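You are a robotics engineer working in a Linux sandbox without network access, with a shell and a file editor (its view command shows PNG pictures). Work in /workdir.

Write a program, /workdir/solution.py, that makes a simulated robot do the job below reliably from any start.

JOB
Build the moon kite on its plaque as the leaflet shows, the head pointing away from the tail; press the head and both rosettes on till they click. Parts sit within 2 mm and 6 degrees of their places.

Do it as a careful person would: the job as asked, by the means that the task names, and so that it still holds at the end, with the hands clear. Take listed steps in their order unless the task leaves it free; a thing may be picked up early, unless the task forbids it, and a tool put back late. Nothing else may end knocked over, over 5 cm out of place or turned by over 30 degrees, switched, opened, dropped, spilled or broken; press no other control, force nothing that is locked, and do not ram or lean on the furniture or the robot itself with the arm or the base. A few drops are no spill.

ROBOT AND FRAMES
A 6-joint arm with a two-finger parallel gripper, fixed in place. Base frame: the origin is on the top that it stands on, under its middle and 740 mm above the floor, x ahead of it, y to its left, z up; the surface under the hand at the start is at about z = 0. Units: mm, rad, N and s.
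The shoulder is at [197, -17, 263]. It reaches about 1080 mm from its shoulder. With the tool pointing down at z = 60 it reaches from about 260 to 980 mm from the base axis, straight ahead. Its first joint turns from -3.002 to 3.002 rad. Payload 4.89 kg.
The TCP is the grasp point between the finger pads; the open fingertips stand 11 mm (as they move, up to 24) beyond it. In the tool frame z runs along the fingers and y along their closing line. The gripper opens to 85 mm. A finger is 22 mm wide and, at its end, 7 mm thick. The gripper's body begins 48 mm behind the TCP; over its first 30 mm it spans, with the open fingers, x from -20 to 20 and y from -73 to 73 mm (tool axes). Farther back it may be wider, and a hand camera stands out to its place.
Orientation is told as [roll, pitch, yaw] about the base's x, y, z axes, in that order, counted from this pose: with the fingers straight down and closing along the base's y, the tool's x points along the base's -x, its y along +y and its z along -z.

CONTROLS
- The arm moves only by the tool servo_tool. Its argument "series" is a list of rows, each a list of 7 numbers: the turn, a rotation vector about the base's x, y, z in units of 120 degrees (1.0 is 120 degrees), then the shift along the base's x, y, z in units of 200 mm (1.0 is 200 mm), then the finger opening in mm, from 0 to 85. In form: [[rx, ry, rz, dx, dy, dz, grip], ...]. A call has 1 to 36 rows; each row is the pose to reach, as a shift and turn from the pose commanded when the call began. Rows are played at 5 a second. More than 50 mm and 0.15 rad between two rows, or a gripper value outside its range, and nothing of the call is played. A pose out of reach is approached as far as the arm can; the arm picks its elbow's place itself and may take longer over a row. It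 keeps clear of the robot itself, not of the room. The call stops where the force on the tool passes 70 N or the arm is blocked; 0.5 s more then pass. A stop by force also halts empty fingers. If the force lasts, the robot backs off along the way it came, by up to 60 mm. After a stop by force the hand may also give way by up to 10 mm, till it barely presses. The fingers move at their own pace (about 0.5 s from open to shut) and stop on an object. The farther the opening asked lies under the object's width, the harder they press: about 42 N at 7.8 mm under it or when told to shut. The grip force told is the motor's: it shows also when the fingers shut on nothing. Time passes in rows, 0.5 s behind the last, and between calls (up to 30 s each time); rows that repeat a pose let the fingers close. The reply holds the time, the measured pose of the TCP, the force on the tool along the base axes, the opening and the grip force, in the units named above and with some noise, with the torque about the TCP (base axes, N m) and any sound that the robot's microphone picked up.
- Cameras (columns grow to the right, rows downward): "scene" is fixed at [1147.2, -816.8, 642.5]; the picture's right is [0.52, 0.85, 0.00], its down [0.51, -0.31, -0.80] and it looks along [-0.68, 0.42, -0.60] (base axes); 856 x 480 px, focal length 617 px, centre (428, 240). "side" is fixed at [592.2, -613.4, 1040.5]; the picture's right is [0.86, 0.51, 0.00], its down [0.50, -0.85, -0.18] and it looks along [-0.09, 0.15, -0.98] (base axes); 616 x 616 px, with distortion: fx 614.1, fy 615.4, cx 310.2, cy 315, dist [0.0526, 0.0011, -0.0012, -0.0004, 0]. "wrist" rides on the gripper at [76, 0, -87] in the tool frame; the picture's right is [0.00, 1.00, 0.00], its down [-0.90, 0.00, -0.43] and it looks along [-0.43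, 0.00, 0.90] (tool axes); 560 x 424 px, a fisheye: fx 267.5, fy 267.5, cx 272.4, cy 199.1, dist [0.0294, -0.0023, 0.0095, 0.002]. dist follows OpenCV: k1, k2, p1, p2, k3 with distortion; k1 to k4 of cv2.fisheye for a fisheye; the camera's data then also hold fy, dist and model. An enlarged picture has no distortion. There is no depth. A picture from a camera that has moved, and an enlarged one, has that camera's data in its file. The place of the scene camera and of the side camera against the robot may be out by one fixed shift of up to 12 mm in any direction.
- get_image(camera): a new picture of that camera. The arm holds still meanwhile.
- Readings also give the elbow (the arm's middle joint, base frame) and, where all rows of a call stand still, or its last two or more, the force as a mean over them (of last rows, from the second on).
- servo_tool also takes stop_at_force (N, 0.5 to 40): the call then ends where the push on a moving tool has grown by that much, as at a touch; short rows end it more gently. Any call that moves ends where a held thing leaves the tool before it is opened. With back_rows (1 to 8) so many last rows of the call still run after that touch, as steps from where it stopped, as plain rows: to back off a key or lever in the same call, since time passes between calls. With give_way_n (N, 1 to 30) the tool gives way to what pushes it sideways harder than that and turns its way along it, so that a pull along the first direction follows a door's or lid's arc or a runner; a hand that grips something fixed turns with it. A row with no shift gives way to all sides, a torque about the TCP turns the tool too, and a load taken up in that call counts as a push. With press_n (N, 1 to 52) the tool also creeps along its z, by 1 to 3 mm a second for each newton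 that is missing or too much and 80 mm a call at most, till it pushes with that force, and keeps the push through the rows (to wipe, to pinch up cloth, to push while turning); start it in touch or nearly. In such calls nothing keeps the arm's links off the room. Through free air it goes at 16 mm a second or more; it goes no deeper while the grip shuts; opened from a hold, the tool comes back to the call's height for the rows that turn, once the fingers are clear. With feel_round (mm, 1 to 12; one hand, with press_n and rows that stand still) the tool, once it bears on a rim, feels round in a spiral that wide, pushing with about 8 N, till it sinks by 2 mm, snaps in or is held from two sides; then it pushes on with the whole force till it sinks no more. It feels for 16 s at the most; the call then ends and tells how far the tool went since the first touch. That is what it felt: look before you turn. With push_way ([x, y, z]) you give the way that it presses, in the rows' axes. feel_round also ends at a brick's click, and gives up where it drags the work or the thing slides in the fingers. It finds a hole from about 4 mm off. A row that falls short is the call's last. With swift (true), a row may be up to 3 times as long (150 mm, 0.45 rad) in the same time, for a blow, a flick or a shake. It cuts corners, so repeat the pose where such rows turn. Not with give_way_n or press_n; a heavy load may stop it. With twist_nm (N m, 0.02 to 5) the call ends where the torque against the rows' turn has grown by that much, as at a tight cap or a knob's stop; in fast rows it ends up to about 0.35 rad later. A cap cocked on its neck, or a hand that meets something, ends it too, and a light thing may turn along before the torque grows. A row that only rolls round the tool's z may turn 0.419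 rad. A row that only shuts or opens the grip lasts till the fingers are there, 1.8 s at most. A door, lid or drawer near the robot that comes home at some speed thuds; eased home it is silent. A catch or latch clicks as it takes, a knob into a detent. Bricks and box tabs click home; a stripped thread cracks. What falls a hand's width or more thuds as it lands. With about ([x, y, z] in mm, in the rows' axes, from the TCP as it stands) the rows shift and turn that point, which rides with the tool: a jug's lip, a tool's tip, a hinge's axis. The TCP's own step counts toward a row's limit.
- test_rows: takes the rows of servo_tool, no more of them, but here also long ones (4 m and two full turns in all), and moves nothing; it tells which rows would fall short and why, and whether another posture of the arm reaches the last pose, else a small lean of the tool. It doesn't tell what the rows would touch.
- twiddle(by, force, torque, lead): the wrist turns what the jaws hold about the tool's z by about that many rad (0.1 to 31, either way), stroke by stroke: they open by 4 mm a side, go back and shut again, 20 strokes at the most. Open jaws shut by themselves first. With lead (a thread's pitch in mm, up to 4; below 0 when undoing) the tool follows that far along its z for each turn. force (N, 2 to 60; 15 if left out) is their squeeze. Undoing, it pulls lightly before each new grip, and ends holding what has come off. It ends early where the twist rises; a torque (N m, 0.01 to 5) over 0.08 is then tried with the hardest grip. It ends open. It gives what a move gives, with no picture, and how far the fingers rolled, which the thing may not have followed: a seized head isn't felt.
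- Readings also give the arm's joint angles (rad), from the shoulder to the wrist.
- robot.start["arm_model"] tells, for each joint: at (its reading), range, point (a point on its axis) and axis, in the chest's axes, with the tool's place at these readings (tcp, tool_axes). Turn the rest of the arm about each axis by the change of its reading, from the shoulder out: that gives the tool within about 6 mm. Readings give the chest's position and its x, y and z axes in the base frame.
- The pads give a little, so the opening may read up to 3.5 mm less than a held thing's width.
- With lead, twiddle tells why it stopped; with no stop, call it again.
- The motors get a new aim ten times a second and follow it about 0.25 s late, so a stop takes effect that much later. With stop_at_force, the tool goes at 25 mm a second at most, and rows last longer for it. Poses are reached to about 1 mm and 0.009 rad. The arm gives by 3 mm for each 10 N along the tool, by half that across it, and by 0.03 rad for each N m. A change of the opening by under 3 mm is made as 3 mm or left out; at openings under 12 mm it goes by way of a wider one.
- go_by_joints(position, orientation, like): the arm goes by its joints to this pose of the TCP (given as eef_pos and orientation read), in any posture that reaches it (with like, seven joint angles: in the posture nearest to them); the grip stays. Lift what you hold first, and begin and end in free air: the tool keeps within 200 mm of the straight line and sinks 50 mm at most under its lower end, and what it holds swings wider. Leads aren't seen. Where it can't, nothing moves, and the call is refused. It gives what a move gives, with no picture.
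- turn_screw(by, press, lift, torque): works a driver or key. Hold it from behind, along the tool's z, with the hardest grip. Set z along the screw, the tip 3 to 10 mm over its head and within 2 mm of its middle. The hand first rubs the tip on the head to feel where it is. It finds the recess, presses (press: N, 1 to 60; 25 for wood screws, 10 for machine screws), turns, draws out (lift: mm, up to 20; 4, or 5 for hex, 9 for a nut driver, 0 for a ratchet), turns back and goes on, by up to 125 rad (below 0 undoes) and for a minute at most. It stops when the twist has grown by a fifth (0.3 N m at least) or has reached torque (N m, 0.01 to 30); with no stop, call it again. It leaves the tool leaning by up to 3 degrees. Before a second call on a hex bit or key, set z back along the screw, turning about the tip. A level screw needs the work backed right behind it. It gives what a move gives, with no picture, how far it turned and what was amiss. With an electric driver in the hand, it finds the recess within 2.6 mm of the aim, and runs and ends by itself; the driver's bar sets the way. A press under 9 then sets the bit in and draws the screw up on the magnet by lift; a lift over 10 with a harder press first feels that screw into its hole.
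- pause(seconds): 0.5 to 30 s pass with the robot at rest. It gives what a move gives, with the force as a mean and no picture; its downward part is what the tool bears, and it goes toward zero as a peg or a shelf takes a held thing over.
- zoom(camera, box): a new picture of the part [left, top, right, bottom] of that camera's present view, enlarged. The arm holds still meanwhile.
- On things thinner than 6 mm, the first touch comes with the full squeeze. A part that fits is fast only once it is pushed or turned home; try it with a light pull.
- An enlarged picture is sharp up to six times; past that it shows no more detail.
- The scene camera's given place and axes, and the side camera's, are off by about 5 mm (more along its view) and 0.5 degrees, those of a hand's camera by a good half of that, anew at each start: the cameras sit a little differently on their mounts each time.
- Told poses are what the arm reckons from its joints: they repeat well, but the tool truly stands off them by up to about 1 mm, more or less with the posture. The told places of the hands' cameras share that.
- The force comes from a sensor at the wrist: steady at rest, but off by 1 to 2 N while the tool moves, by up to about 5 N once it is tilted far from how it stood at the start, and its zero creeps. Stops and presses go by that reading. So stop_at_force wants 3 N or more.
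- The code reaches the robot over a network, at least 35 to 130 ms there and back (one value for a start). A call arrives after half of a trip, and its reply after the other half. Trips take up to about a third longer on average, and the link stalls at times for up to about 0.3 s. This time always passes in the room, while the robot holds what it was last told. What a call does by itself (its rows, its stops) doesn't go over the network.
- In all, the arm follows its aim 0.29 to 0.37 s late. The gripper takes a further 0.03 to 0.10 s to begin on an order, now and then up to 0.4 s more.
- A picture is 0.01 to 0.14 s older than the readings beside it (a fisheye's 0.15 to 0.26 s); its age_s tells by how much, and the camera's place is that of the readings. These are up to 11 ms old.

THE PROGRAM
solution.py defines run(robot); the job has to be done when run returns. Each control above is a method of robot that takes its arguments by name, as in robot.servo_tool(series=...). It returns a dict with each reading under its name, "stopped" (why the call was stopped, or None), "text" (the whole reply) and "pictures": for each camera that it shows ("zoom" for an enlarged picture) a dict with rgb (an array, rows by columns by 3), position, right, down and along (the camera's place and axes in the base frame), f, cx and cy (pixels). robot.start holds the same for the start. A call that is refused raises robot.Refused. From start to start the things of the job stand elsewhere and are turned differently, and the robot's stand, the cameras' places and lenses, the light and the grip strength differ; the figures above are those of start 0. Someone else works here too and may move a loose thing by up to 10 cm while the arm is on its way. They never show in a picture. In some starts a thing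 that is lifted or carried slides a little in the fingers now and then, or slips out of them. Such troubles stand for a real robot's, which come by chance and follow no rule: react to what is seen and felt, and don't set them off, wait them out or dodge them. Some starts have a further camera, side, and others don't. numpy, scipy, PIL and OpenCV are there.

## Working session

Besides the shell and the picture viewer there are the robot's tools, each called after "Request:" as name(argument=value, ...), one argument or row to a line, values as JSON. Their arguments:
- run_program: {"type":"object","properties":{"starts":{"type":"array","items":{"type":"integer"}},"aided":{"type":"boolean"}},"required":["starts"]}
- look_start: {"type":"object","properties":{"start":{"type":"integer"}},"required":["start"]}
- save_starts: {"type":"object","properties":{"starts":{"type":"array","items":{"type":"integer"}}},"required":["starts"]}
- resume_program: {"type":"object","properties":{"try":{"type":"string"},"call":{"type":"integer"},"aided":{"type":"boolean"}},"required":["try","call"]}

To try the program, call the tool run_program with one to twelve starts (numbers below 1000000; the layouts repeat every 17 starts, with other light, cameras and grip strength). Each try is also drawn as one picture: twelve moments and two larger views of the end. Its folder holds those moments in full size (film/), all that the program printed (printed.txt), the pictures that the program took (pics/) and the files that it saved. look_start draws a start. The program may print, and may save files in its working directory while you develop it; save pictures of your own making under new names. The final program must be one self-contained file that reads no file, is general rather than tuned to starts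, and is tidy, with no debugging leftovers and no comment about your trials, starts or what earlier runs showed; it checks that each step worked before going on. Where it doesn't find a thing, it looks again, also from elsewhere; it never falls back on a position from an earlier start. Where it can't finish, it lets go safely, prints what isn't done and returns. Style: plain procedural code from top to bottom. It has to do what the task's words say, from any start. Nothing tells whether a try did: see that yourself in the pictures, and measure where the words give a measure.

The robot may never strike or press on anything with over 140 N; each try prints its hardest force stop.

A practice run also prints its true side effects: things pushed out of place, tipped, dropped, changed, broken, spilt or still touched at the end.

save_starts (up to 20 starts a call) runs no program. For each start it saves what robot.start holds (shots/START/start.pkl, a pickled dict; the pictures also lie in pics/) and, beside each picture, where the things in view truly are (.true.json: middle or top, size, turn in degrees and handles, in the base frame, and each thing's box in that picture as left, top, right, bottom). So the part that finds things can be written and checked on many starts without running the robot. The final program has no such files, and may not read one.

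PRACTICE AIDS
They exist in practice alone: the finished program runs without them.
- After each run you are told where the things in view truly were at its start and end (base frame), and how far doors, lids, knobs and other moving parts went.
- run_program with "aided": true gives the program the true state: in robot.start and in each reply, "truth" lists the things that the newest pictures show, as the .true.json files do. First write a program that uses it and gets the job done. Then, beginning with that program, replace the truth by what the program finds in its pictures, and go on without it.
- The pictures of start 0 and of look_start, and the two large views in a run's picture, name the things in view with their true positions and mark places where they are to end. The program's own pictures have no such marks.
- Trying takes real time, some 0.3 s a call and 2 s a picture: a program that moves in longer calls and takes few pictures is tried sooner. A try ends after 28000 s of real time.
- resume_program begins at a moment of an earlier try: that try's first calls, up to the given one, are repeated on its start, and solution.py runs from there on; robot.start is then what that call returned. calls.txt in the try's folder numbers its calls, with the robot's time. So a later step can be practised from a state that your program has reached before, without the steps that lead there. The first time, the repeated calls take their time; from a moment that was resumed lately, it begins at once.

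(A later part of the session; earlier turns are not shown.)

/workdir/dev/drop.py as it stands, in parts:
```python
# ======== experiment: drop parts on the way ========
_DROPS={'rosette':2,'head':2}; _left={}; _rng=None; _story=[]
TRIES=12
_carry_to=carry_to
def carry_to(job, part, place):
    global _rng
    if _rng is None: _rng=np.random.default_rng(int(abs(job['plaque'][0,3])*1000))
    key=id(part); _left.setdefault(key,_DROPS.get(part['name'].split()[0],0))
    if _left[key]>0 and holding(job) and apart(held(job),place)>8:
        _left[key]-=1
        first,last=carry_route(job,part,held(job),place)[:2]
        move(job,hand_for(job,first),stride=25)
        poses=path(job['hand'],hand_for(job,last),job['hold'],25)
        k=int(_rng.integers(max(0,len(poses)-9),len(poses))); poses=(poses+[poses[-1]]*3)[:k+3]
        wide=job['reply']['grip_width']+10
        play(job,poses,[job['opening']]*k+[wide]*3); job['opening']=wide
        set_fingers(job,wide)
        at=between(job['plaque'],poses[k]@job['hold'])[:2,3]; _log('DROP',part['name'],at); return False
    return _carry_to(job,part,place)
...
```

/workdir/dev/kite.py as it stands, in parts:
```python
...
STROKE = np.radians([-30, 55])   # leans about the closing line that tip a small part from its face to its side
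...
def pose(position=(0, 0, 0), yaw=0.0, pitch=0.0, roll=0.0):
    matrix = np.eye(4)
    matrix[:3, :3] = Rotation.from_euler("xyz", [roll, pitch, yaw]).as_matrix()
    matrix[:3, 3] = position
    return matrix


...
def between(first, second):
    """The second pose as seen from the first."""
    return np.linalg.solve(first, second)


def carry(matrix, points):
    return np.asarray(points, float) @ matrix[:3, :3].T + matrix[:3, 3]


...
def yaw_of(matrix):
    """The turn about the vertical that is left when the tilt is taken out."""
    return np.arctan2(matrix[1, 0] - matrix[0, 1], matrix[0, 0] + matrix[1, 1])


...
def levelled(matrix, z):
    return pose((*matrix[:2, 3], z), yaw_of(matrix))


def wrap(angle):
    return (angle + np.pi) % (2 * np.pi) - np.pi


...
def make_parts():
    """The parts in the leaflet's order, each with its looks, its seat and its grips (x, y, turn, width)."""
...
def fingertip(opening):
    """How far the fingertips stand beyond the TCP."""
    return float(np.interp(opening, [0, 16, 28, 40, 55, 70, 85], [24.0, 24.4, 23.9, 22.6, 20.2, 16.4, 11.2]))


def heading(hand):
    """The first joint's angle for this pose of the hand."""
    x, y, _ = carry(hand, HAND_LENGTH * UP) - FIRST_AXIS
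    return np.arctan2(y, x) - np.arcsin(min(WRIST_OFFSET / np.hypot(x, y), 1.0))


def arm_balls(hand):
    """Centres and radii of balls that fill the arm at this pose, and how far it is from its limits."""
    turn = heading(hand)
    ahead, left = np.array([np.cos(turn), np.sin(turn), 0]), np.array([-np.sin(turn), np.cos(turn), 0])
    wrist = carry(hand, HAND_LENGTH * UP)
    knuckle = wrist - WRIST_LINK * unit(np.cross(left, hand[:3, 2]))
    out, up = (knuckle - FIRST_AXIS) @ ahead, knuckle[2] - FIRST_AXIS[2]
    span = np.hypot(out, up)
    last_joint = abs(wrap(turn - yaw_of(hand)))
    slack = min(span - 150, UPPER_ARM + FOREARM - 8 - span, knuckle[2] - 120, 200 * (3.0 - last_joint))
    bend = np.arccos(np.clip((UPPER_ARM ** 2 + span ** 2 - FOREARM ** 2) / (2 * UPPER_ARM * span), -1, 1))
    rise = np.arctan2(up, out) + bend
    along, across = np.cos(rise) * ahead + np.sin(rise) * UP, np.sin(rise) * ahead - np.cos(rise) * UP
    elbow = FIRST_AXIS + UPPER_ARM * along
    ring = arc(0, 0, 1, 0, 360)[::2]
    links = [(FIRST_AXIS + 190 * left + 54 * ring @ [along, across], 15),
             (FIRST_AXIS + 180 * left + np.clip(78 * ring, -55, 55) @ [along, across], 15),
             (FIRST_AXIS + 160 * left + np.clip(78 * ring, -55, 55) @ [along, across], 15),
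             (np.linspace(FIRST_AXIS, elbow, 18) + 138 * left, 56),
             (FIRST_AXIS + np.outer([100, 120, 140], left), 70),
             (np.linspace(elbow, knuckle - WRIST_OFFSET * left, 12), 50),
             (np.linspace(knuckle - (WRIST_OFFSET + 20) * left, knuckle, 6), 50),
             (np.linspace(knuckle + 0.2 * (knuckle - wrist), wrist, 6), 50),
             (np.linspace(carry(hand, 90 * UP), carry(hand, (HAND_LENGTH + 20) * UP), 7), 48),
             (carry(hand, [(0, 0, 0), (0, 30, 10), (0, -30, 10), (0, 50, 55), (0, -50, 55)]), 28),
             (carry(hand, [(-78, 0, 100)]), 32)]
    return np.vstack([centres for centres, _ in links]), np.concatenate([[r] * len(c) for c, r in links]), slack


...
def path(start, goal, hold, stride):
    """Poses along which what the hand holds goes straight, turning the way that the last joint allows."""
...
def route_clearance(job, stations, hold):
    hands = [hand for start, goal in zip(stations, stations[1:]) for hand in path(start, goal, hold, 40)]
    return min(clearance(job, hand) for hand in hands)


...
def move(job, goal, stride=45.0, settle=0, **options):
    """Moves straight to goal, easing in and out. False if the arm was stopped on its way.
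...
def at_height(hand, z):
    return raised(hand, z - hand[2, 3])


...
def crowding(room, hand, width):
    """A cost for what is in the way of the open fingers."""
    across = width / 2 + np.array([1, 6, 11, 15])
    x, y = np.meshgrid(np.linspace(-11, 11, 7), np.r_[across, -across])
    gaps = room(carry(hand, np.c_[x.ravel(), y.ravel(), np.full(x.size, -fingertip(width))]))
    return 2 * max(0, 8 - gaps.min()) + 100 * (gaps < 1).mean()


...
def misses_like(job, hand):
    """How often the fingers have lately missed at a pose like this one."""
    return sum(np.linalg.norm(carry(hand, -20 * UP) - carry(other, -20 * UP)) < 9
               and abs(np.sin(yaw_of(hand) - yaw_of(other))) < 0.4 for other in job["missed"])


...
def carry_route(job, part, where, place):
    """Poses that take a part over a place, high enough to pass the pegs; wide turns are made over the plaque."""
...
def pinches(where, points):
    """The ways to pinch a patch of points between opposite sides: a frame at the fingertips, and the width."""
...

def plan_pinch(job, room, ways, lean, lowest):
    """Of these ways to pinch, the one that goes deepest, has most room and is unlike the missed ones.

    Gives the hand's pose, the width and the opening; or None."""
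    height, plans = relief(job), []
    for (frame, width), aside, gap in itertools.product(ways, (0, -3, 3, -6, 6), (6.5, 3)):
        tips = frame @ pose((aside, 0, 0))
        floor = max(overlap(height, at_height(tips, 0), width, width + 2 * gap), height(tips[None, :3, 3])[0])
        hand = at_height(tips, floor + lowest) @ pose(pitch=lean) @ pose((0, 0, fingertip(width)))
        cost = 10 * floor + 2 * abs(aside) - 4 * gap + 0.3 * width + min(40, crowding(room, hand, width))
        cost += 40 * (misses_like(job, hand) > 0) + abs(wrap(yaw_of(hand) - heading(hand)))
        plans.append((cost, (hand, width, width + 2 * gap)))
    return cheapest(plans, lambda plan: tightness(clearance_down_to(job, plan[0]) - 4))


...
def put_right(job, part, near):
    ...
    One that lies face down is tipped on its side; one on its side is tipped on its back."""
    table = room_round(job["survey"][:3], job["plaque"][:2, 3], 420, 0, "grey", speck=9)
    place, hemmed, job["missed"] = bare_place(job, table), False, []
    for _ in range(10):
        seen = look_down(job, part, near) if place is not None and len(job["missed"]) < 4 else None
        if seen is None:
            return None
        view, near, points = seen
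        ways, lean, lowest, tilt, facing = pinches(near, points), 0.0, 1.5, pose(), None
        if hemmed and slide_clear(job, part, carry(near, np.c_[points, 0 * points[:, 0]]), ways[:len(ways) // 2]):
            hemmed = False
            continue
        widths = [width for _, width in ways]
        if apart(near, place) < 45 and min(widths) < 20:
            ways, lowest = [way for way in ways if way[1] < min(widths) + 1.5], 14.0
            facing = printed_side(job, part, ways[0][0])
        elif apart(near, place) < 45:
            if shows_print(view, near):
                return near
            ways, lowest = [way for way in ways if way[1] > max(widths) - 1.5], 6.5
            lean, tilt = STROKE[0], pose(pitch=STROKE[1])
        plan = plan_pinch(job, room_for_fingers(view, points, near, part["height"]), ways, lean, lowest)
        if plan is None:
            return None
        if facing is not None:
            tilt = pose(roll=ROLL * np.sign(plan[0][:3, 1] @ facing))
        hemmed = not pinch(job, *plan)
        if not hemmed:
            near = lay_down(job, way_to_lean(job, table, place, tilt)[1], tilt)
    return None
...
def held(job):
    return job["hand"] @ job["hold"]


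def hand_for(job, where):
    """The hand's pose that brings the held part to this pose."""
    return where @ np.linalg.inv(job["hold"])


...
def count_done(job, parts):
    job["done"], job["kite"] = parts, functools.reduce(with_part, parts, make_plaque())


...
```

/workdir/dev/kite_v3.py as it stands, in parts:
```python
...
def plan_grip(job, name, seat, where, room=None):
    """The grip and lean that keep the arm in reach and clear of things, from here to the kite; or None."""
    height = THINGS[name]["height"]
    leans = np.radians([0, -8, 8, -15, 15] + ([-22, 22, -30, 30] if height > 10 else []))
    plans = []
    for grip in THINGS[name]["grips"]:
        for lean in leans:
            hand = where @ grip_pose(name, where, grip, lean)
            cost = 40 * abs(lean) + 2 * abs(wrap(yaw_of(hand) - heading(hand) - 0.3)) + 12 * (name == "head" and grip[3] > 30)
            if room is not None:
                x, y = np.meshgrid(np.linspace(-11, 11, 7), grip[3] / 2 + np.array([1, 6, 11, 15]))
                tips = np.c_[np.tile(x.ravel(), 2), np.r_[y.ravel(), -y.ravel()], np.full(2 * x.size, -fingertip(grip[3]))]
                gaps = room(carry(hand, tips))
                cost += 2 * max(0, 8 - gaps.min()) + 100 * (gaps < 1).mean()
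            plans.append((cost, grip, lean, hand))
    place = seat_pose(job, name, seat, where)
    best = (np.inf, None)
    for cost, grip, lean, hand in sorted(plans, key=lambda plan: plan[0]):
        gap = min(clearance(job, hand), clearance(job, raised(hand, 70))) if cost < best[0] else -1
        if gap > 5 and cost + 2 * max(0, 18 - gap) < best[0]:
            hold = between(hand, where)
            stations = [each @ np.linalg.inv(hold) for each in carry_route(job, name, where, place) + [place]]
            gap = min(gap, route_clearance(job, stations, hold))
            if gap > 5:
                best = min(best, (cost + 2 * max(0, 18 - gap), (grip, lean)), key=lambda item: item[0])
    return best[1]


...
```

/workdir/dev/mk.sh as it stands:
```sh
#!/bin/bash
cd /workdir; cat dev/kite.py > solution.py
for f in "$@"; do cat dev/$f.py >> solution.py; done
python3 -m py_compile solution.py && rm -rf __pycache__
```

```bash
cd /workdir; python3 - <<'EOF'
s=open('dev/kite.py').read()
def rep(a,b):
    global s
    assert s.count(a)==1,(a,s.count(a))
    s=s.replace(a,b)
rep('''             (carry(hand, [(0, 0, 0), (0, 30, 10), (0, -30, 10), (0, 50, 55), (0, -50, 55)]), 28),
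''','''             (carry(hand, [(0, y, z) for y in (-36, -18, 0, 18, 36) for z in (-10, 12)]), 16),
             (carry(hand, [(0, 40, 30), (0, -40, 30), (0, 50, 55), (0, -50, 55)]), 28),
''')
rep('''def plan_pinch(job, room, ways, lean, lowest):''','''def plan_pinch(job, room, ways, leans, lowest):''')
rep('''        hand = at_height(tips, floor + lowest) @ pose(pitch=lean) @ pose((0, 0, fingertip(width)))
        cost = 10 * floor + 2 * abs(aside) - 4 * gap + 0.3 * width + min(40, crowding(room, hand, width))
        cost += 40 * (misses_like(job, hand) > 0) + abs(wrap(yaw_of(hand) - heading(hand)))
        plans.append((cost, (hand, width, width + 2 * gap)))
''','''        for lean in leans:
            leaning = at_height(tips, floor + lowest + 10 * abs(np.sin(lean))) @ pose(pitch=lean)
            hand = leaning @ pose((0, 0, fingertip(width)))
            cost = 10 * floor + 3 * abs(aside) - 4 * gap + 0.3 * width + min(40, crowding(room, hand, width))
            cost += 60 * abs(lean) + 40 * (misses_like(job, hand) > 0) + abs(wrap(yaw_of(hand) - heading(hand)))
            plans.append((cost, (hand, width, width + 2 * gap)))
''')
rep('''        ways, lean, lowest, tilt, facing = pinches(near, points), 0.0, 1.5, pose(), None
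''','''        ways, leans, lowest, tilt, facing = pinches(near, points), np.radians([0, -15, 15, -30, 30]), 1.5, pose(), None
''')
rep('''            ways, lowest = [way for way in ways if way[1] < min(widths) + 1.5], 14.0
''','''            ways, leans, lowest = [way for way in ways if way[1] < min(widths) + 1.5], [0.0], 14.0
''')
rep('''            ways, lowest = [way for way in ways if way[1] > max(widths) - 1.5], 6.5
            lean, tilt = STROKE[0], pose(pitch=STROKE[1])
''','''            ways, leans, tilt = [way for way in ways if way[1] > max(widths) - 1.5], STROKE[:1], pose(pitch=STROKE[1])
''')
rep('''part["height"]), ways, lean, lowest)''','''part["height"]), ways, leans, lowest)''')
rep('''3 * abs(aside)''','''2 * abs(aside)''')
open('dev/kite.py','w').write(s)
EOF
awk 'length>120' dev/kite.py; python3 dev/t54.py "np.radians([0,-15,15,-30,30])"; sed -n 40,70p dev/feas.py
```

```text
leaflet (622.06 -95.07 0.00 | 62.00 0.00 -5.46)
near [ 774.15 -122.7    14.  ] in front of foot [154.03 -13.04  14.  ]
26 [(0, 23), (6, 24), (12, 25), (18, 25), (24, 25), (84, 15), (90, 15), (144, 26), (150, 26), (156, 26), (162, 25), (168, 24), (174, 24), (180, 23), (-174, 24), (-168, 25), (-162, 25), (-156, 25), (-96, 15), (-90, 15), (-36, 26), (-30, 26), (-24, 26), (-18, 25), (-12, 24), (-6, 24)]
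[-25, -25, -24, -23, -21, 4, 5, -21, -23, -24, -25, -26, -26, -25, -25, -24, -23, -21, -29, -25, -21, -23, -24, -25, -26, -26]
('(773.75 -134.00 25.87 | 0.00 0.00 90.00)', (np.float64(14.700000000000045), np.float64(27.700000000000045)), np.float64(9.903529525885979)) 1.2111122608184814
(645.00 -476.00 0.00 | 0.00 0.00 -49.37)
                cases=[(job,P[i+(i==3 and k%2)],w)]
            else:
                j=dict(job,plaque=sh@job['plaque']@turn)
                if not free(K.carry(j['plaque'],K.edge(j['kite']['outline'],0,None,spacing=8)['points']),R,3): continue
                cases=[(j,P[frame(u)[0]],frame(u)[1]) for u in lay[n] if u['name'] in OFF]
            k+=1; tot+=1; gs=[]
            for j,part,w in cases:
                c=time.process_time(); plan=K.plan_grip(j,part,w); worst=max(worst,time.process_time()-c)
                gs.append((-99 if plan is None else round(gap_of(j,part,w,plan)),part['name'][:4]))
            g=min(gs); bad+=g[0]==-99; tight+=-99<g[0]<3
            if g[0]<3: msg.append((g,(w if mode=='small' else j['plaque'])[:2,3].round().astype(int).tolist()))
    if msg: print(n,'leaflet',LEAF[n][[0,1,5]].round(),msg,flush=True)
  print(tot,'cases',bad,'no plan',tight,'tight','%.0fs'%(time.time()-t0),'worst cpu %.1f'%worst)
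```

```bash
cd /workdir; cat > dev/resume.py <<'EOF'


# ======== experiment: go on from a part-built kite ========
_find_plaque=find_plaque; _build=build; _run3=run
def find_plaque(job):
    count_done(job,make_parts()[:4]); _find_plaque(job)
def build(job,parts):
    count_done(job,parts[:4]); _build(job,parts[4:])
def run(robot):
    start=dict(robot.pause(seconds=0.5)); start['pictures']={}
    for c in ('wrist','scene','side'):
        try: start['pictures'][c]=robot.get_image(camera=c)['pictures'][c]
        except robot.Refused: pass
    class R:
        def __getattr__(s,n): return start if n=='start' else getattr(robot,n)
    _run3(R())
EOF
dev/mk.sh debug resume; sed -n 118,121p runs/030_start313/calls.txt
```

```text
118 159.7 s zoom
119 164.7 s servo_tool
120 166.4 s servo_tool
121 166.4 s get_image
```

Request:
resume_program(
  try="030_start313",
  call=120,
)

```text
start 313: the program ran to its end; ended at 400 s after 160 calls; force stops 0; side effects: none; picture: runs/031_start313/film.png
truly, at the start (base frame, mm): kite plaque middle [545.0, -276.0, 26.0], turned 10.0 degrees; crescent tail middle [275.0, -250.0, 21.0], turned 7.0 degrees; kite wing middle [280.0, -366.0, 21.0], turned -2.0 degrees; humming bow middle [790.0, -387.0, 21.0], turned 2.0 degrees; waist piece middle [790.0, -317.0, 21.0], turned 92.0 degrees; rosette middle [492.0, -498.0, 7.0], turned 96.0 degrees; rosette middle [929.0, -315.0, 7.0], turned 157.0 degrees; kite head middle [789.0, -442.0, 7.0], turned 163.0 degrees; leaflet middle [632.0, 0.0, 133.0], turned -5.0 degrees
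truly, at the end (base frame, mm): kite plaque middle [545.0, -276.0, 26.0], turned 10.0 degrees; crescent tail middle [556.0, -334.0, 33.0], turned 10.0 degrees; kite wing middle [541.0, -253.0, 33.0], turned 10.0 degrees; humming bow middle [532.0, -202.0, 33.0], turned 11.0 degrees; waist piece middle [551.0, -307.0, 39.0], turned 10.0 degrees; rosette middle [560.0, -355.0, 49.0], turned 100.0 degrees; rosette middle [542.0, -259.0, 49.0], turned -120.0 degrees; kite head middle [529.0, -185.0, 43.0], turned 10.0 degrees; leaflet middle [632.0, 0.0, 133.0], turned -5.0 degrees
All parts are on the kite.
n: fetch 3, put_on False 0, descents 3, survey 3, press_home 0, snaps 2, stops 3, leant 0, lost 0 {' snap'}
```

```bash
cd /workdir; awk '/^> put_right/,/^< put_right/' runs/031_start313/log.txt | cut -c1-150 | grep -v "^> \|get_image\|zoom" | head -48; grep "find_leaflet (" runs/031_start313/log.txt
```

```text
< bare_place (644.83 -477.60 0.00 | 0.00 0.00 -49.46) cpu 0.0
  c40 servo_tool 8  t236 [775.0, -201.8, 130.0] [0.004, -0.002, -1.571] F [-0.4, 0.5, -0.6]  g 85.2 0.0 
  c42 servo_tool 3  t238 [772.8, -199.5, 130.1] [0.004, 0.0, -1.571] F [0.4, -0.2, -0.1]  g 85.2 0.0 
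< look_down ['..', '(772.59 -122.36 14.00 | 0.00 0.00 0.00)', '..'] cpu 0.1
< plan_pinch ['(771.24 -135.63 27.61 | 0.00 15.00 -96.00)', 14.18, 27.18] cpu 0.8
  c44 servo_tool 4  t240 [771.6, -135.7, 91.8] [0.0, 0.26, -1.676] F [-0.9, 0.0, -0.8]  g 26.8 0.2 
  c45 servo_tool 3  t242 [771.5, -136.0, 87.8] [0.0, 0.262, -1.674] F [-1.1, 0.3, -0.3]  g 26.8 0.1 
  c46 servo_tool 3  t243 [770.3, -142.2, 51.5] [0.0, 0.262, -1.674] F [-0.9, 0.4, -0.4]  g 26.8 0.0 
  c47 servo_tool 8 {'stop_at_force': 4} t245 [771.6, -135.8, 27.5] [0.0, 0.262, -1.674] F [-0.9, 0.3, -0.7]  g 26.8 0.0 
  c48 servo_tool 6  t247 [771.6, -135.8, 27.4] [0.0, 0.262, -1.674] F [-1.0, 0.2, -0.5]  g 13.6 41.0 
  c49 servo_tool 2  t249 [771.3, -135.9, 52.4] [0.0, 0.262, -1.674] F [-1.0, 0.3, -1.7]  g 13.6 40.4 
< pinch True cpu 0.0
  c50 servo_tool 4  t250 [771.2, -135.8, 105.8] [0.0, 0.26, -1.674] F [-0.9, 0.2, -1.1]  g 13.6 40.7 
  c51 servo_tool 16  t254 [644.6, -477.5, 106.2] [-0.002, 0.0, -0.867] F [0.0, 0.4, -0.5]  g 13.6 41.0 
  c52 servo_tool 2  t255 [645.0, -477.7, 64.7] [-0.002, -0.002, -0.867] F [-0.2, 0.1, 0.0]  g 13.6 40.7 
  c53 servo_tool 12 {'stop_at_force': 4} t258 [645.5, -477.7, 30.8] [-0.002, -0.002, -0.867] F [0.0, -0.1, 0.7] STOP stopped in row 12: the force on t
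  c54 servo_tool 1  t259 [645.2, -478.1, 31.7] [-0.002, -0.002, -0.867] F [-0.1, 0.1, -0.5]  g 13.6 41.8 
  c55 servo_tool 3  t261 [645.3, -478.1, 31.8] [-0.002, -0.002, -0.867] F [-0.3, -0.1, -0.3]  g 21.6 0.1 
  c56 servo_tool 6  t263 [645.1, -477.9, 66.8] [-0.002, -0.002, -0.867] F [-0.3, 0.1, -0.6]  g 21.6 0.1 
  c57 servo_tool 2  t264 [644.9, -477.7, 126.8] [-0.002, -0.002, -0.867] F [-0.4, 0.3, -0.5]  g 21.6 0.1 
< lay_down (645.49 -477.77 6.45 | -0.11 -0.11 -49.68) cpu 0.0
  c58 servo_tool 4  t265 [695.2, -536.2, 129.8] [-0.002, 0.0, -0.867] F [-0.2, 0.6, -0.6]  g 21.6 0.0 
  c60 servo_tool 3  t267 [694.2, -529.7, 130.0] [-0.002, -0.002, -0.867] F [-0.1, -0.1, -0.4]  g 21.6 0.1 
< look_down ['..', '(643.62 -471.55 14.00 | 0.00 0.00 0.00)', '..'] cpu 0.1
  c62 servo_tool 16  t271 [643.5, -472.5, 94.5] [0.0, 0.003, 0.63] F [-0.4, -0.1, -0.3]  g 21.6 0.1 
< shows_print True cpu 0.0
< plan_pinch ['(643.02 -470.98 38.37 | 0.00 0.00 -48.00)', 14.62, 27.62] cpu 0.0
  c64 servo_tool 16  t275 [642.8, -471.0, 98.1] [0.005, -0.002, -0.832] F [-0.3, 0.3, -0.1]  g 27.6 0.0 
  c65 servo_tool 3  t276 [642.5, -470.6, 63.1] [0.005, -0.002, -0.832] F [-0.4, 0.5, 0.0]  g 27.6 0.2 
  c66 servo_tool 8 {'stop_at_force': 4} t278 [642.8, -470.7, 38.6] [0.005, 0.0, -0.832] F [-0.1, 0.0, -0.1]  g 27.6 0.0 
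  c67 servo_tool 6  t281 [642.8, -470.7, 38.5] [0.005, -0.002, -0.84] F [-0.3, 0.0, -0.1]  g 13.6 41.1 
  c68 servo_tool 2  t282 [642.8, -470.7, 63.2] [0.005, -0.002, -0.84] F [-0.1, 0.1, -0.6]  g 13.6 40.9 
< pinch True cpu 0.0
  c69 servo_tool 1  t283 [642.6, -470.8, 64.1] [0.005, 0.0, -0.84] F [-0.1, 0.1, -0.9]  g 13.6 40.5 
  c70 servo_tool 21  t286 [644.2, -473.9, 64.4] [0.002, 0.003, 0.295] F [-0.1, 0.4, -0.4] STOP stopped in row 11: the held thing left the tool; the co
  c71 servo_tool 1  t286 [644.2, -474.2, 65.4] [0.002, 0.003, 0.293] F [-0.1, 0.0, -0.7]  g 0.0 32.9 
  c72 servo_tool 3  t288 [644.2, -474.2, 65.4] [0.002, 0.003, 0.293] F [0.1, -0.1, -0.4]  g 8.0 0.1 
  c73 servo_tool 6  t290 [643.9, -474.0, 100.3] [0.002, 0.003, 0.293] F [-0.1, 0.4, -0.9]  g 8.0 0.0 
  c74 servo_tool 2  t291 [644.0, -474.1, 160.0] [0.002, 0.002, 0.293] F [-0.5, 0.0, -0.8]  g 8.0 0.0 
< lay_down (644.12 -473.87 40.03 | 0.11 0.17 16.90) cpu 0.0
  c75 servo_tool 4  t292 [717.5, -450.9, 130.0] [0.002, 0.003, 0.293] F [-0.3, 0.4, 0.0]  g 8.0 0.1 
  c77 servo_tool 3  t294 [712.5, -421.9, 130.4] [0.002, 0.003, 0.293] F [0.2, 0.1, -0.1]  g 8.0 0.1 
< look_down ['..', '(639.00 -443.88 14.00 | 0.00 0.00 0.00)', '..'] cpu 0.1
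< shows_print True cpu 0.0
< put_right (639.00 -443.88 14.00 | 0.00 0.00 0.00) cpu 1.6
< find_leaflet (621.37 -94.44 0.00 | 62.00 0.00 -5.34) cpu 0.9
< find_leaflet (621.89 -96.66 0.00 | 62.00 0.00 -5.11) cpu 0.8
```

```bash
cd /workdir; cp dev/kite.py dev/kite_v12.py; python3 - <<'EOF'
s=open('dev/drop.py').read()
a=s.index("        first,last=carry_route"); b=s.index("        wide=job")
s=s[:a]+'''        route=carry_route(job,part,held(job),place)
        for st in route: move(job,hand_for(job,st),stride=25)
        foot=levelled(job['leaflet'],0)
        for _ in range(200):
            x=_rng.uniform(-120,215); y=_rng.uniform(-30,-12)
            A,B=(pose(carry(foot,(x,y+d,76)),yaw_of(held(job))) for d in (-60,0))
            off=np.abs(between(job['plaque'],B)[:2,3]).max()>135
            if off and route_clearance(job,[job['hand'],hand_for(job,A),hand_for(job,B)],job['hold'])>8: break
        else: return _carry_to(job,part,place)
        move(job,hand_for(job,A),stride=25)
        poses=path(job['hand'],hand_for(job,B),job['hold'],20)
        k=len(poses)-3; poses=poses[:k+3]
'''+s[b:]
s=s.replace("{'rosette':2,'head':2}","{'rosette':1,'head':1}").replace("between(job['plaque'],poses[k]@job['hold'])[:2,3]","np.round([x,y])")
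open('dev/dropleaf.py','w').write(s)
EOF
dev/mk.sh debug dropleaf
```

```text
(no output)
```

Request:
run_program(
  starts=[312,313,315,316,318,323],
)

```text
start 312: the program ran to its end; ended at 368 s after 240 calls; force stops 0; side effects: none; picture: runs/032_start312/film.png
truly, at the start (base frame, mm): kite plaque middle [549.0, -370.0, 26.0], turned -7.0 degrees; crescent tail middle [286.0, -291.0, 21.0], turned -5.0 degrees; kite wing middle [280.0, -416.0, 21.0], turned -2.0 degrees; humming bow middle [790.0, -437.0, 21.0], turned 2.0 degrees; waist piece middle [790.0, -367.0, 21.0], turned 92.0 degrees; rosette middle [860.0, -289.0, 7.0], turned 127.0 degrees; rosette middle [902.0, -184.0, 7.0], turned -21.0 degrees; kite head middle [784.0, -211.0, 7.0], turned -126.0 degrees; leaflet middle [600.0, -58.0, 133.0], turned -3.0 degrees
truly, at the end (base frame, mm): kite plaque middle [549.0, -370.0, 26.0], turned -7.0 degrees; crescent tail middle [541.0, -428.0, 33.0], turned -7.0 degrees; kite wing middle [552.0, -346.0, 33.0], turned -7.0 degrees; humming bow middle [558.0, -295.0, 33.0], turned -7.0 degrees; waist piece middle [545.0, -401.0, 39.0], turned 173.0 degrees; rosette middle [539.0, -449.0, 49.0], turned 128.0 degrees; rosette middle [551.0, -352.0, 49.0], turned -23.0 degrees; kite head middle [561.0, -278.0, 43.0], turned -7.0 degrees; leaflet middle [600.0, -58.0, 133.0], turned -3.0 degrees
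All parts are on the kite.
n: fetch 10, put_on False 3, descents 7, survey 1, press_home 0, snaps 3, stops 1, leant 0, lost 0 {' snap'}
sg+g+g+g |r[120. -22.]g+g |r[ 10. -25.]g+g+g |h[ 23. -26.]g+

start 313: the program ran to its end; ended at 439 s after 286 calls; force stops 0; side effects: none; picture: runs/032_start313/film.png
truly, at the start (base frame, mm): kite plaque middle [545.0, -276.0, 26.0], turned 10.0 degrees; crescent tail middle [275.0, -250.0, 21.0], turned 7.0 degrees; kite wing middle [280.0, -366.0, 21.0], turned -2.0 degrees; humming bow middle [790.0, -387.0, 21.0], turned 2.0 degrees; waist piece middle [790.0, -317.0, 21.0], turned 92.0 degrees; rosette middle [492.0, -498.0, 7.0], turned 96.0 degrees; rosette middle [929.0, -315.0, 7.0], turned 157.0 degrees; kite head middle [789.0, -442.0, 7.0], turned 163.0 degrees; leaflet middle [632.0, 0.0, 133.0], turned -5.0 degrees
truly, at the end (base frame, mm): kite plaque middle [545.0, -276.0, 26.0], turned 10.0 degrees; crescent tail middle [556.0, -333.0, 33.0], turned 10.0 degrees; kite wing middle [541.0, -252.0, 33.0], turned 10.0 degrees; humming bow middle [532.0, -202.0, 33.0], turned 10.0 degrees; waist piece middle [551.0, -306.0, 39.0], turned 10.0 degrees; rosette middle [542.0, -259.0, 49.0], turned 97.0 degrees; rosette middle [560.0, -355.0, 49.0], turned 158.0 degrees; kite head middle [529.0, -185.0, 43.0], turned 10.0 degrees; leaflet middle [632.0, 0.0, 133.0], turned -5.0 degrees
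All parts are on the kite.
n: fetch 10, put_on False 3, descents 7, survey 2, press_home 0, snaps 3, stops 4, leant 0, lost 0 {' snap'}
sg+g+g+g |r[ 95. -25.]g+g |r[-51. -25.]g+g+g~ |h[ 14. -13.]sRpg+

start 315: the program ran to its end; ended at 583 s after 365 calls; force stops 1, the hardest at 70 N; side effects: none; picture: runs/032_start315/film.png
truly, at the start (base frame, mm): kite plaque middle [530.0, -249.0, 26.0], turned -3.0 degrees; crescent tail middle [279.0, -211.0, 21.0], turned 3.0 degrees; kite wing middle [280.0, -316.0, 21.0], turned -2.0 degrees; humming bow middle [790.0, -337.0, 21.0], turned 2.0 degrees; waist piece middle [790.0, -267.0, 21.0], turned 92.0 degrees; rosette middle [773.0, -169.0, 7.0], turned -134.0 degrees; rosette middle [673.0, -455.0, 7.0], turned 117.0 degrees; kite head middle [701.0, -148.0, 7.0], turned -2.0 degrees
truly, at the end (base frame, mm): kite plaque middle [530.0, -249.0, 26.0], turned -3.0 degrees; crescent tail middle [527.0, -308.0, 33.0], turned -3.0 degrees; kite wing middle [532.0, -225.0, 33.0], turned -3.0 degrees; humming bow middle [535.0, -174.0, 33.0], turned -3.0 degrees; waist piece middle [529.0, -280.0, 39.0], turned 177.0 degrees; rosette middle [531.0, -231.0, 49.0], turned -44.0 degrees; rosette middle [526.0, -329.0, 49.0], turned 118.0 degrees; kite head middle [535.0, -157.0, 43.0], turned -3.0 degrees; leaflet middle [530.0, 51.0, 133.0], turned -2.0 degrees
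All parts are on the kite.
n: fetch 11, put_on False 4, descents 8, survey 3, press_home 1, snaps 3, stops 8, leant 0, lost 0 {' snap ', ' snap'}
sg+g+g+g |r[179. -22.]g+sRpg |r[-104. -27.]g~g+g+g |h[167. -28.]sRpppg+!

start 316: the program ran to its end; ended at 909 s after 527 calls; force stops 0; side effects: none; picture: runs/032_start316/film.png
truly, at the start (base frame, mm): kite plaque middle [562.0, -309.0, 26.0], turned -1.0 degrees; crescent tail middle [283.0, -312.0, 21.0], turned 5.0 degrees; kite wing middle [280.0, -416.0, 21.0], turned -2.0 degrees; humming bow middle [790.0, -437.0, 21.0], turned 2.0 degrees; waist piece middle [790.0, -367.0, 21.0], turned 92.0 degrees; rosette middle [540.0, -479.0, 7.0], turned 59.0 degrees; rosette middle [679.0, -569.0, 7.0], turned -1.0 degrees; kite head middle [740.0, -298.0, 7.0], turned 155.0 degrees; leaflet middle [518.0, -23.0, 133.0], turned -3.0 degrees
truly, at the end (base frame, mm): kite plaque middle [562.0, -309.0, 26.0], turned -1.0 degrees; crescent tail middle [561.0, -368.0, 33.0], turned -2.0 degrees; kite wing middle [563.0, -285.0, 33.0], turned -2.0 degrees; humming bow middle [564.0, -234.0, 33.0], turned -1.0 degrees; waist piece middle [562.0, -340.0, 39.0], turned 178.0 degrees; rosette middle [562.0, -291.0, 49.0], turned -30.0 degrees; rosette middle [560.0, -389.0, 49.0], turned -1.0 degrees; kite head middle [564.0, -216.0, 43.0], turned -2.0 degrees; leaflet middle [518.0, -23.0, 133.0], turned -3.0 degrees
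All parts are on the kite.
n: fetch 10, put_on False 3, descents 9, survey 3, press_home 1, snaps 3, stops 13, leant 0, lost 0 {' snap'}
sg+g+g+g |r[208. -27.]g+sRpppg |r[ 66. -19.]sRxdxdxdxRxdpppg+g+g |h[ 28. -23.]g+

start 318: the program ran to its end; ended at 502 s after 314 calls; force stops 0; side effects: none; picture: runs/032_start318/film.png
truly, at the start (base frame, mm): kite plaque middle [496.0, -322.0, 26.0], turned -84.0 degrees; crescent tail middle [236.0, -288.0, 21.0], turned -3.0 degrees; kite wing middle [230.0, -416.0, 21.0], turned -2.0 degrees; humming bow middle [740.0, -437.0, 21.0], turned 2.0 degrees; waist piece middle [740.0, -367.0, 21.0], turned 92.0 degrees; rosette middle [885.0, -251.0, 7.0], turned 178.0 degrees; rosette middle [803.0, -512.0, 7.0], turned 160.0 degrees; kite head middle [743.0, -499.0, 7.0], turned -95.0 degrees
truly, at the end (base frame, mm): kite plaque middle [496.0, -323.0, 26.0], turned -84.0 degrees; crescent tail middle [437.0, -329.0, 33.0], turned -84.0 degrees; kite wing middle [519.0, -321.0, 33.0], turned -84.0 degrees; humming bow middle [570.0, -315.0, 33.0], turned -84.0 degrees; waist piece middle [465.0, -326.0, 39.0], turned 96.0 degrees; rosette middle [416.0, -331.0, 49.0], turned 179.0 degrees; rosette middle [513.0, -321.0, 49.0], turned -162.0 degrees; kite head middle [588.0, -313.0, 43.0], turned -84.0 degrees; leaflet middle [502.0, -32.0, 133.0], turned -4.0 degrees
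All parts are on the kite.
n: fetch 10, put_on False 3, descents 7, survey 2, press_home 0, snaps 3, stops 4, leant 0, lost 0 {' snap'}
sg+g+g+g |r[ 28. -24.]g+sRpppg |r[107. -25.]g+g+g |h[-72. -25.]g+

start 323: the program ran to its end; ended at 600 s after 374 calls; force stops 0; side effects: none; picture: runs/032_start323/film.png
truly, at the start (base frame, mm): kite plaque middle [543.0, -360.0, 26.0], turned 6.0 degrees; crescent tail middle [272.0, -309.0, 21.0], turned 3.0 degrees; kite wing middle [280.0, -416.0, 21.0], turned -2.0 degrees; humming bow middle [790.0, -437.0, 21.0], turned 2.0 degrees; waist piece middle [790.0, -367.0, 21.0], turned 92.0 degrees; rosette middle [712.0, -383.0, 7.0], turned 16.0 degrees; rosette middle [648.0, -530.0, 7.0], turned 32.0 degrees; kite head middle [810.0, -262.0, 7.0], turned 44.0 degrees
truly, at the end (base frame, mm): kite plaque middle [543.0, -361.0, 26.0], turned 6.0 degrees; crescent tail middle [549.0, -418.0, 33.0], turned 6.0 degrees; kite wing middle [541.0, -337.0, 33.0], turned 6.0 degrees; humming bow middle [536.0, -286.0, 33.0], turned 6.0 degrees; waist piece middle [547.0, -392.0, 39.0], turned 6.0 degrees; rosette middle [541.0, -343.0, 49.0], turned -167.0 degrees; rosette middle [551.0, -440.0, 49.0], turned 32.0 degrees; kite head middle [534.0, -268.0, 43.0], turned 6.0 degrees; leaflet middle [567.0, -49.0, 133.0], turned -5.0 degrees
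All parts are on the kite.
n: fetch 10, put_on False 3, descents 7, survey 3, press_home 0, snaps 3, stops 6, leant 0, lost 0 {' snap'}
sg+g+g+g |r[-117. -23.]g+g |r[-58. -21.]sRpppg+g+g |h[-65. -14.]sRppg+
```

```bash
cd /workdir; grep -B8 -A2 "its limit" runs/032_start315/log.txt | cut -c1-200; echo; awk '/^DROP rosette \[ *66/,/^< put_on True/' runs/032_start316/log.txt | grep "look_down \[\|plan_pinch \[\|stop_at_force': 4\|^< pinch" | cut -c1-150 | head -24; grep "^mount" runs/032_start316/log.txt
```

```text
> press
  c352 servo_tool 4  t566 [535.3, -166.0, 78.1] [-0.003, 0.0, 1.117] F [-1.1, 0.8, 8.0]  g 0.0 30.5 
  c353 servo_tool 4  t568 [535.9, -166.3, 78.0] [-0.005, 0.0, 1.117] F [-1.7, 1.4, 12.6]  g 0.0 31.1 
  c354 servo_tool 4  t569 [536.4, -166.6, 77.8] [-0.002, -0.002, 1.108] F [-1.0, 0.3, 16.9]  g 0.0 31.1 
  c355 servo_tool 4  t571 [537.5, -167.2, 77.3] [-0.003, 0.0, 1.108] F [-0.6, 0.0, 22.1]  g 0.0 31.0 
  c356 servo_tool 4  t572 [538.0, -167.4, 76.5] [-0.005, 0.0, 1.108] F [0.2, -0.5, 26.7]  g 0.0 33.1 
  c357 servo_tool 4  t574 [538.2, -167.5, 76.4] [-0.005, 0.0, 1.108] F [-1.0, 0.3, 31.8]  g 0.0 32.9 
  c358 servo_tool 4  t576 [538.2, -167.5, 76.2] [-0.004, 0.0, 1.108] F [-3.3, 1.5, 40.3]  g 0.0 32.5 
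  c359 servo_tool 4  t577 [536.0, -166.4, 73.0] [0.004, 0.0, 1.109] F [-0.2, 0.4, 3.5] STOP stopped in row 4: the force on the tool passed its limit at 70 N (the readings are from after the stop); the
  c360 servo_tool 2  t578 [536.0, -166.4, 73.2] [0.004, -0.002, 1.109] F [0.2, -0.2, 1.7]  g 0.0 30.7 stops so far: 1, the hardest at 70 N
< press False cpu 0.0

< look_down ['..', '(572.46 -178.36 14.00 | 0.00 0.00 0.00)', '..'] cpu 0.1
< plan_pinch ['(572.43 -171.87 45.58 | 0.00 0.00 90.00)', 23.8, 36.8] cpu 0.3
  c241 servo_tool 8 {'stop_at_force': 4} t390 [572.8, -171.5, 45.5] [0.002, 0.005, 1.567] F [1.5, -1.0, -0.4]  g 37.4 0.1 
< pinch False cpu 0.1
< look_down ['..', '(573.03 -178.07 14.00 | 0.00 0.00 0.00)', '..'] cpu 0.1
  c254 servo_tool 9 {'stop_at_force': 4} t422 [573.1, -178.1, 47.2] [0.002, 0.002, 1.464] F [1.4, -0.6, 1.2] STOP stopped in row 7: the force on the t
< look_down ['..', '(573.03 -178.54 14.00 | 0.00 0.00 0.00)', '..'] cpu 0.1
< plan_pinch ['(572.76 -178.26 45.50 | 0.00 0.00 -66.00)', 25.66, 38.66] cpu 0.3
  c266 servo_tool 8 {'stop_at_force': 4} t449 [573.0, -178.3, 46.1] [0.0, -0.003, -1.154] F [0.9, 0.3, 0.6]  g 38.9 0.1 
< pinch False cpu 0.1
< look_down ['..', '(574.25 -177.64 14.00 | 0.00 0.00 0.00)', '..'] cpu 0.1
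  c278 servo_tool 9 {'stop_at_force': 4} t470 [574.8, -178.3, 47.5] [0.002, -0.003, 2.093] F [1.2, -0.5, 1.4] STOP stopped in row 7: the force on the 
< look_down ['..', '(573.28 -178.47 14.00 | 0.00 0.00 0.00)', '..'] cpu 0.1
< plan_pinch ['(573.63 -178.38 45.50 | 0.00 0.00 60.00)', 25.7, 38.7] cpu 0.3
  c292 servo_tool 8 {'stop_at_force': 4} t504 [573.7, -178.6, 45.3] [0.002, 0.002, 1.049] F [1.3, -0.3, 0.0]  g 38.9 0.0 
< pinch False cpu 0.1
< look_down ['..', '(574.03 -177.88 14.00 | 0.00 0.00 0.00)', '..'] cpu 0.1
  c303 servo_tool 9 {'stop_at_force': 4} t522 [573.8, -177.9, 47.4] [-0.002, -0.006, 1.464] F [0.9, -0.1, 1.2] STOP stopped in row 7: the force on the
< look_down ['..', '(574.02 -178.82 14.00 | 0.00 0.00 0.00)', '..'] cpu 0.1
< plan_pinch ['(574.00 -181.94 45.60 | 0.00 0.00 90.00)', 23.1, 36.1] cpu 0.3
  c316 servo_tool 8 {'stop_at_force': 4} t554 [574.3, -181.7, 45.7] [0.003, 0.0, 1.571] F [1.9, -0.1, -0.5]  g 35.9 0.1 
< pinch False cpu 0.1
< look_down ['..', '(573.83 -178.49 14.00 | 0.00 0.00 0.00)', '..'] cpu 0.1
< plan_pinch ['(573.92 -172.54 45.60 | 0.00 0.00 90.00)', 23.1, 36.1] cpu 0.3
mount error [ 3.22  0.49 -0.91 -0.03 -0.28  0.18] plaque (561.91 -309.19 0.00 | 0.00 0.00 -1.63)
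```

```bash
cd /workdir; dev/mk.sh; cmp solution.py dev/kite.py && echo clean; grep -n "open(\|imwrite\|pickle\|truth\|DROP\|_log" solution.py; grep -n "print(" solution.py
```

```text
clean
1132:def shows_print(view, where):
1228:    return (view["pose"] - frame)[:3, 3] * (1 if shows_print(view, frame) else -1)
1251:            if shows_print(view, near):
1470:                    print(f"The {part['name']} sits on its peg and was pressed, but no click was heard.")
1473:                print(f"The {part['name']} clicked, but was not seen to sit right.")
1519:        print("All parts are on the kite.")
1522:        print(f"Stopped: {trouble}. Not on the kite: {', '.join(missing)}.")
1526:        print(f"The hand was not lifted clear: {trouble}.")
```

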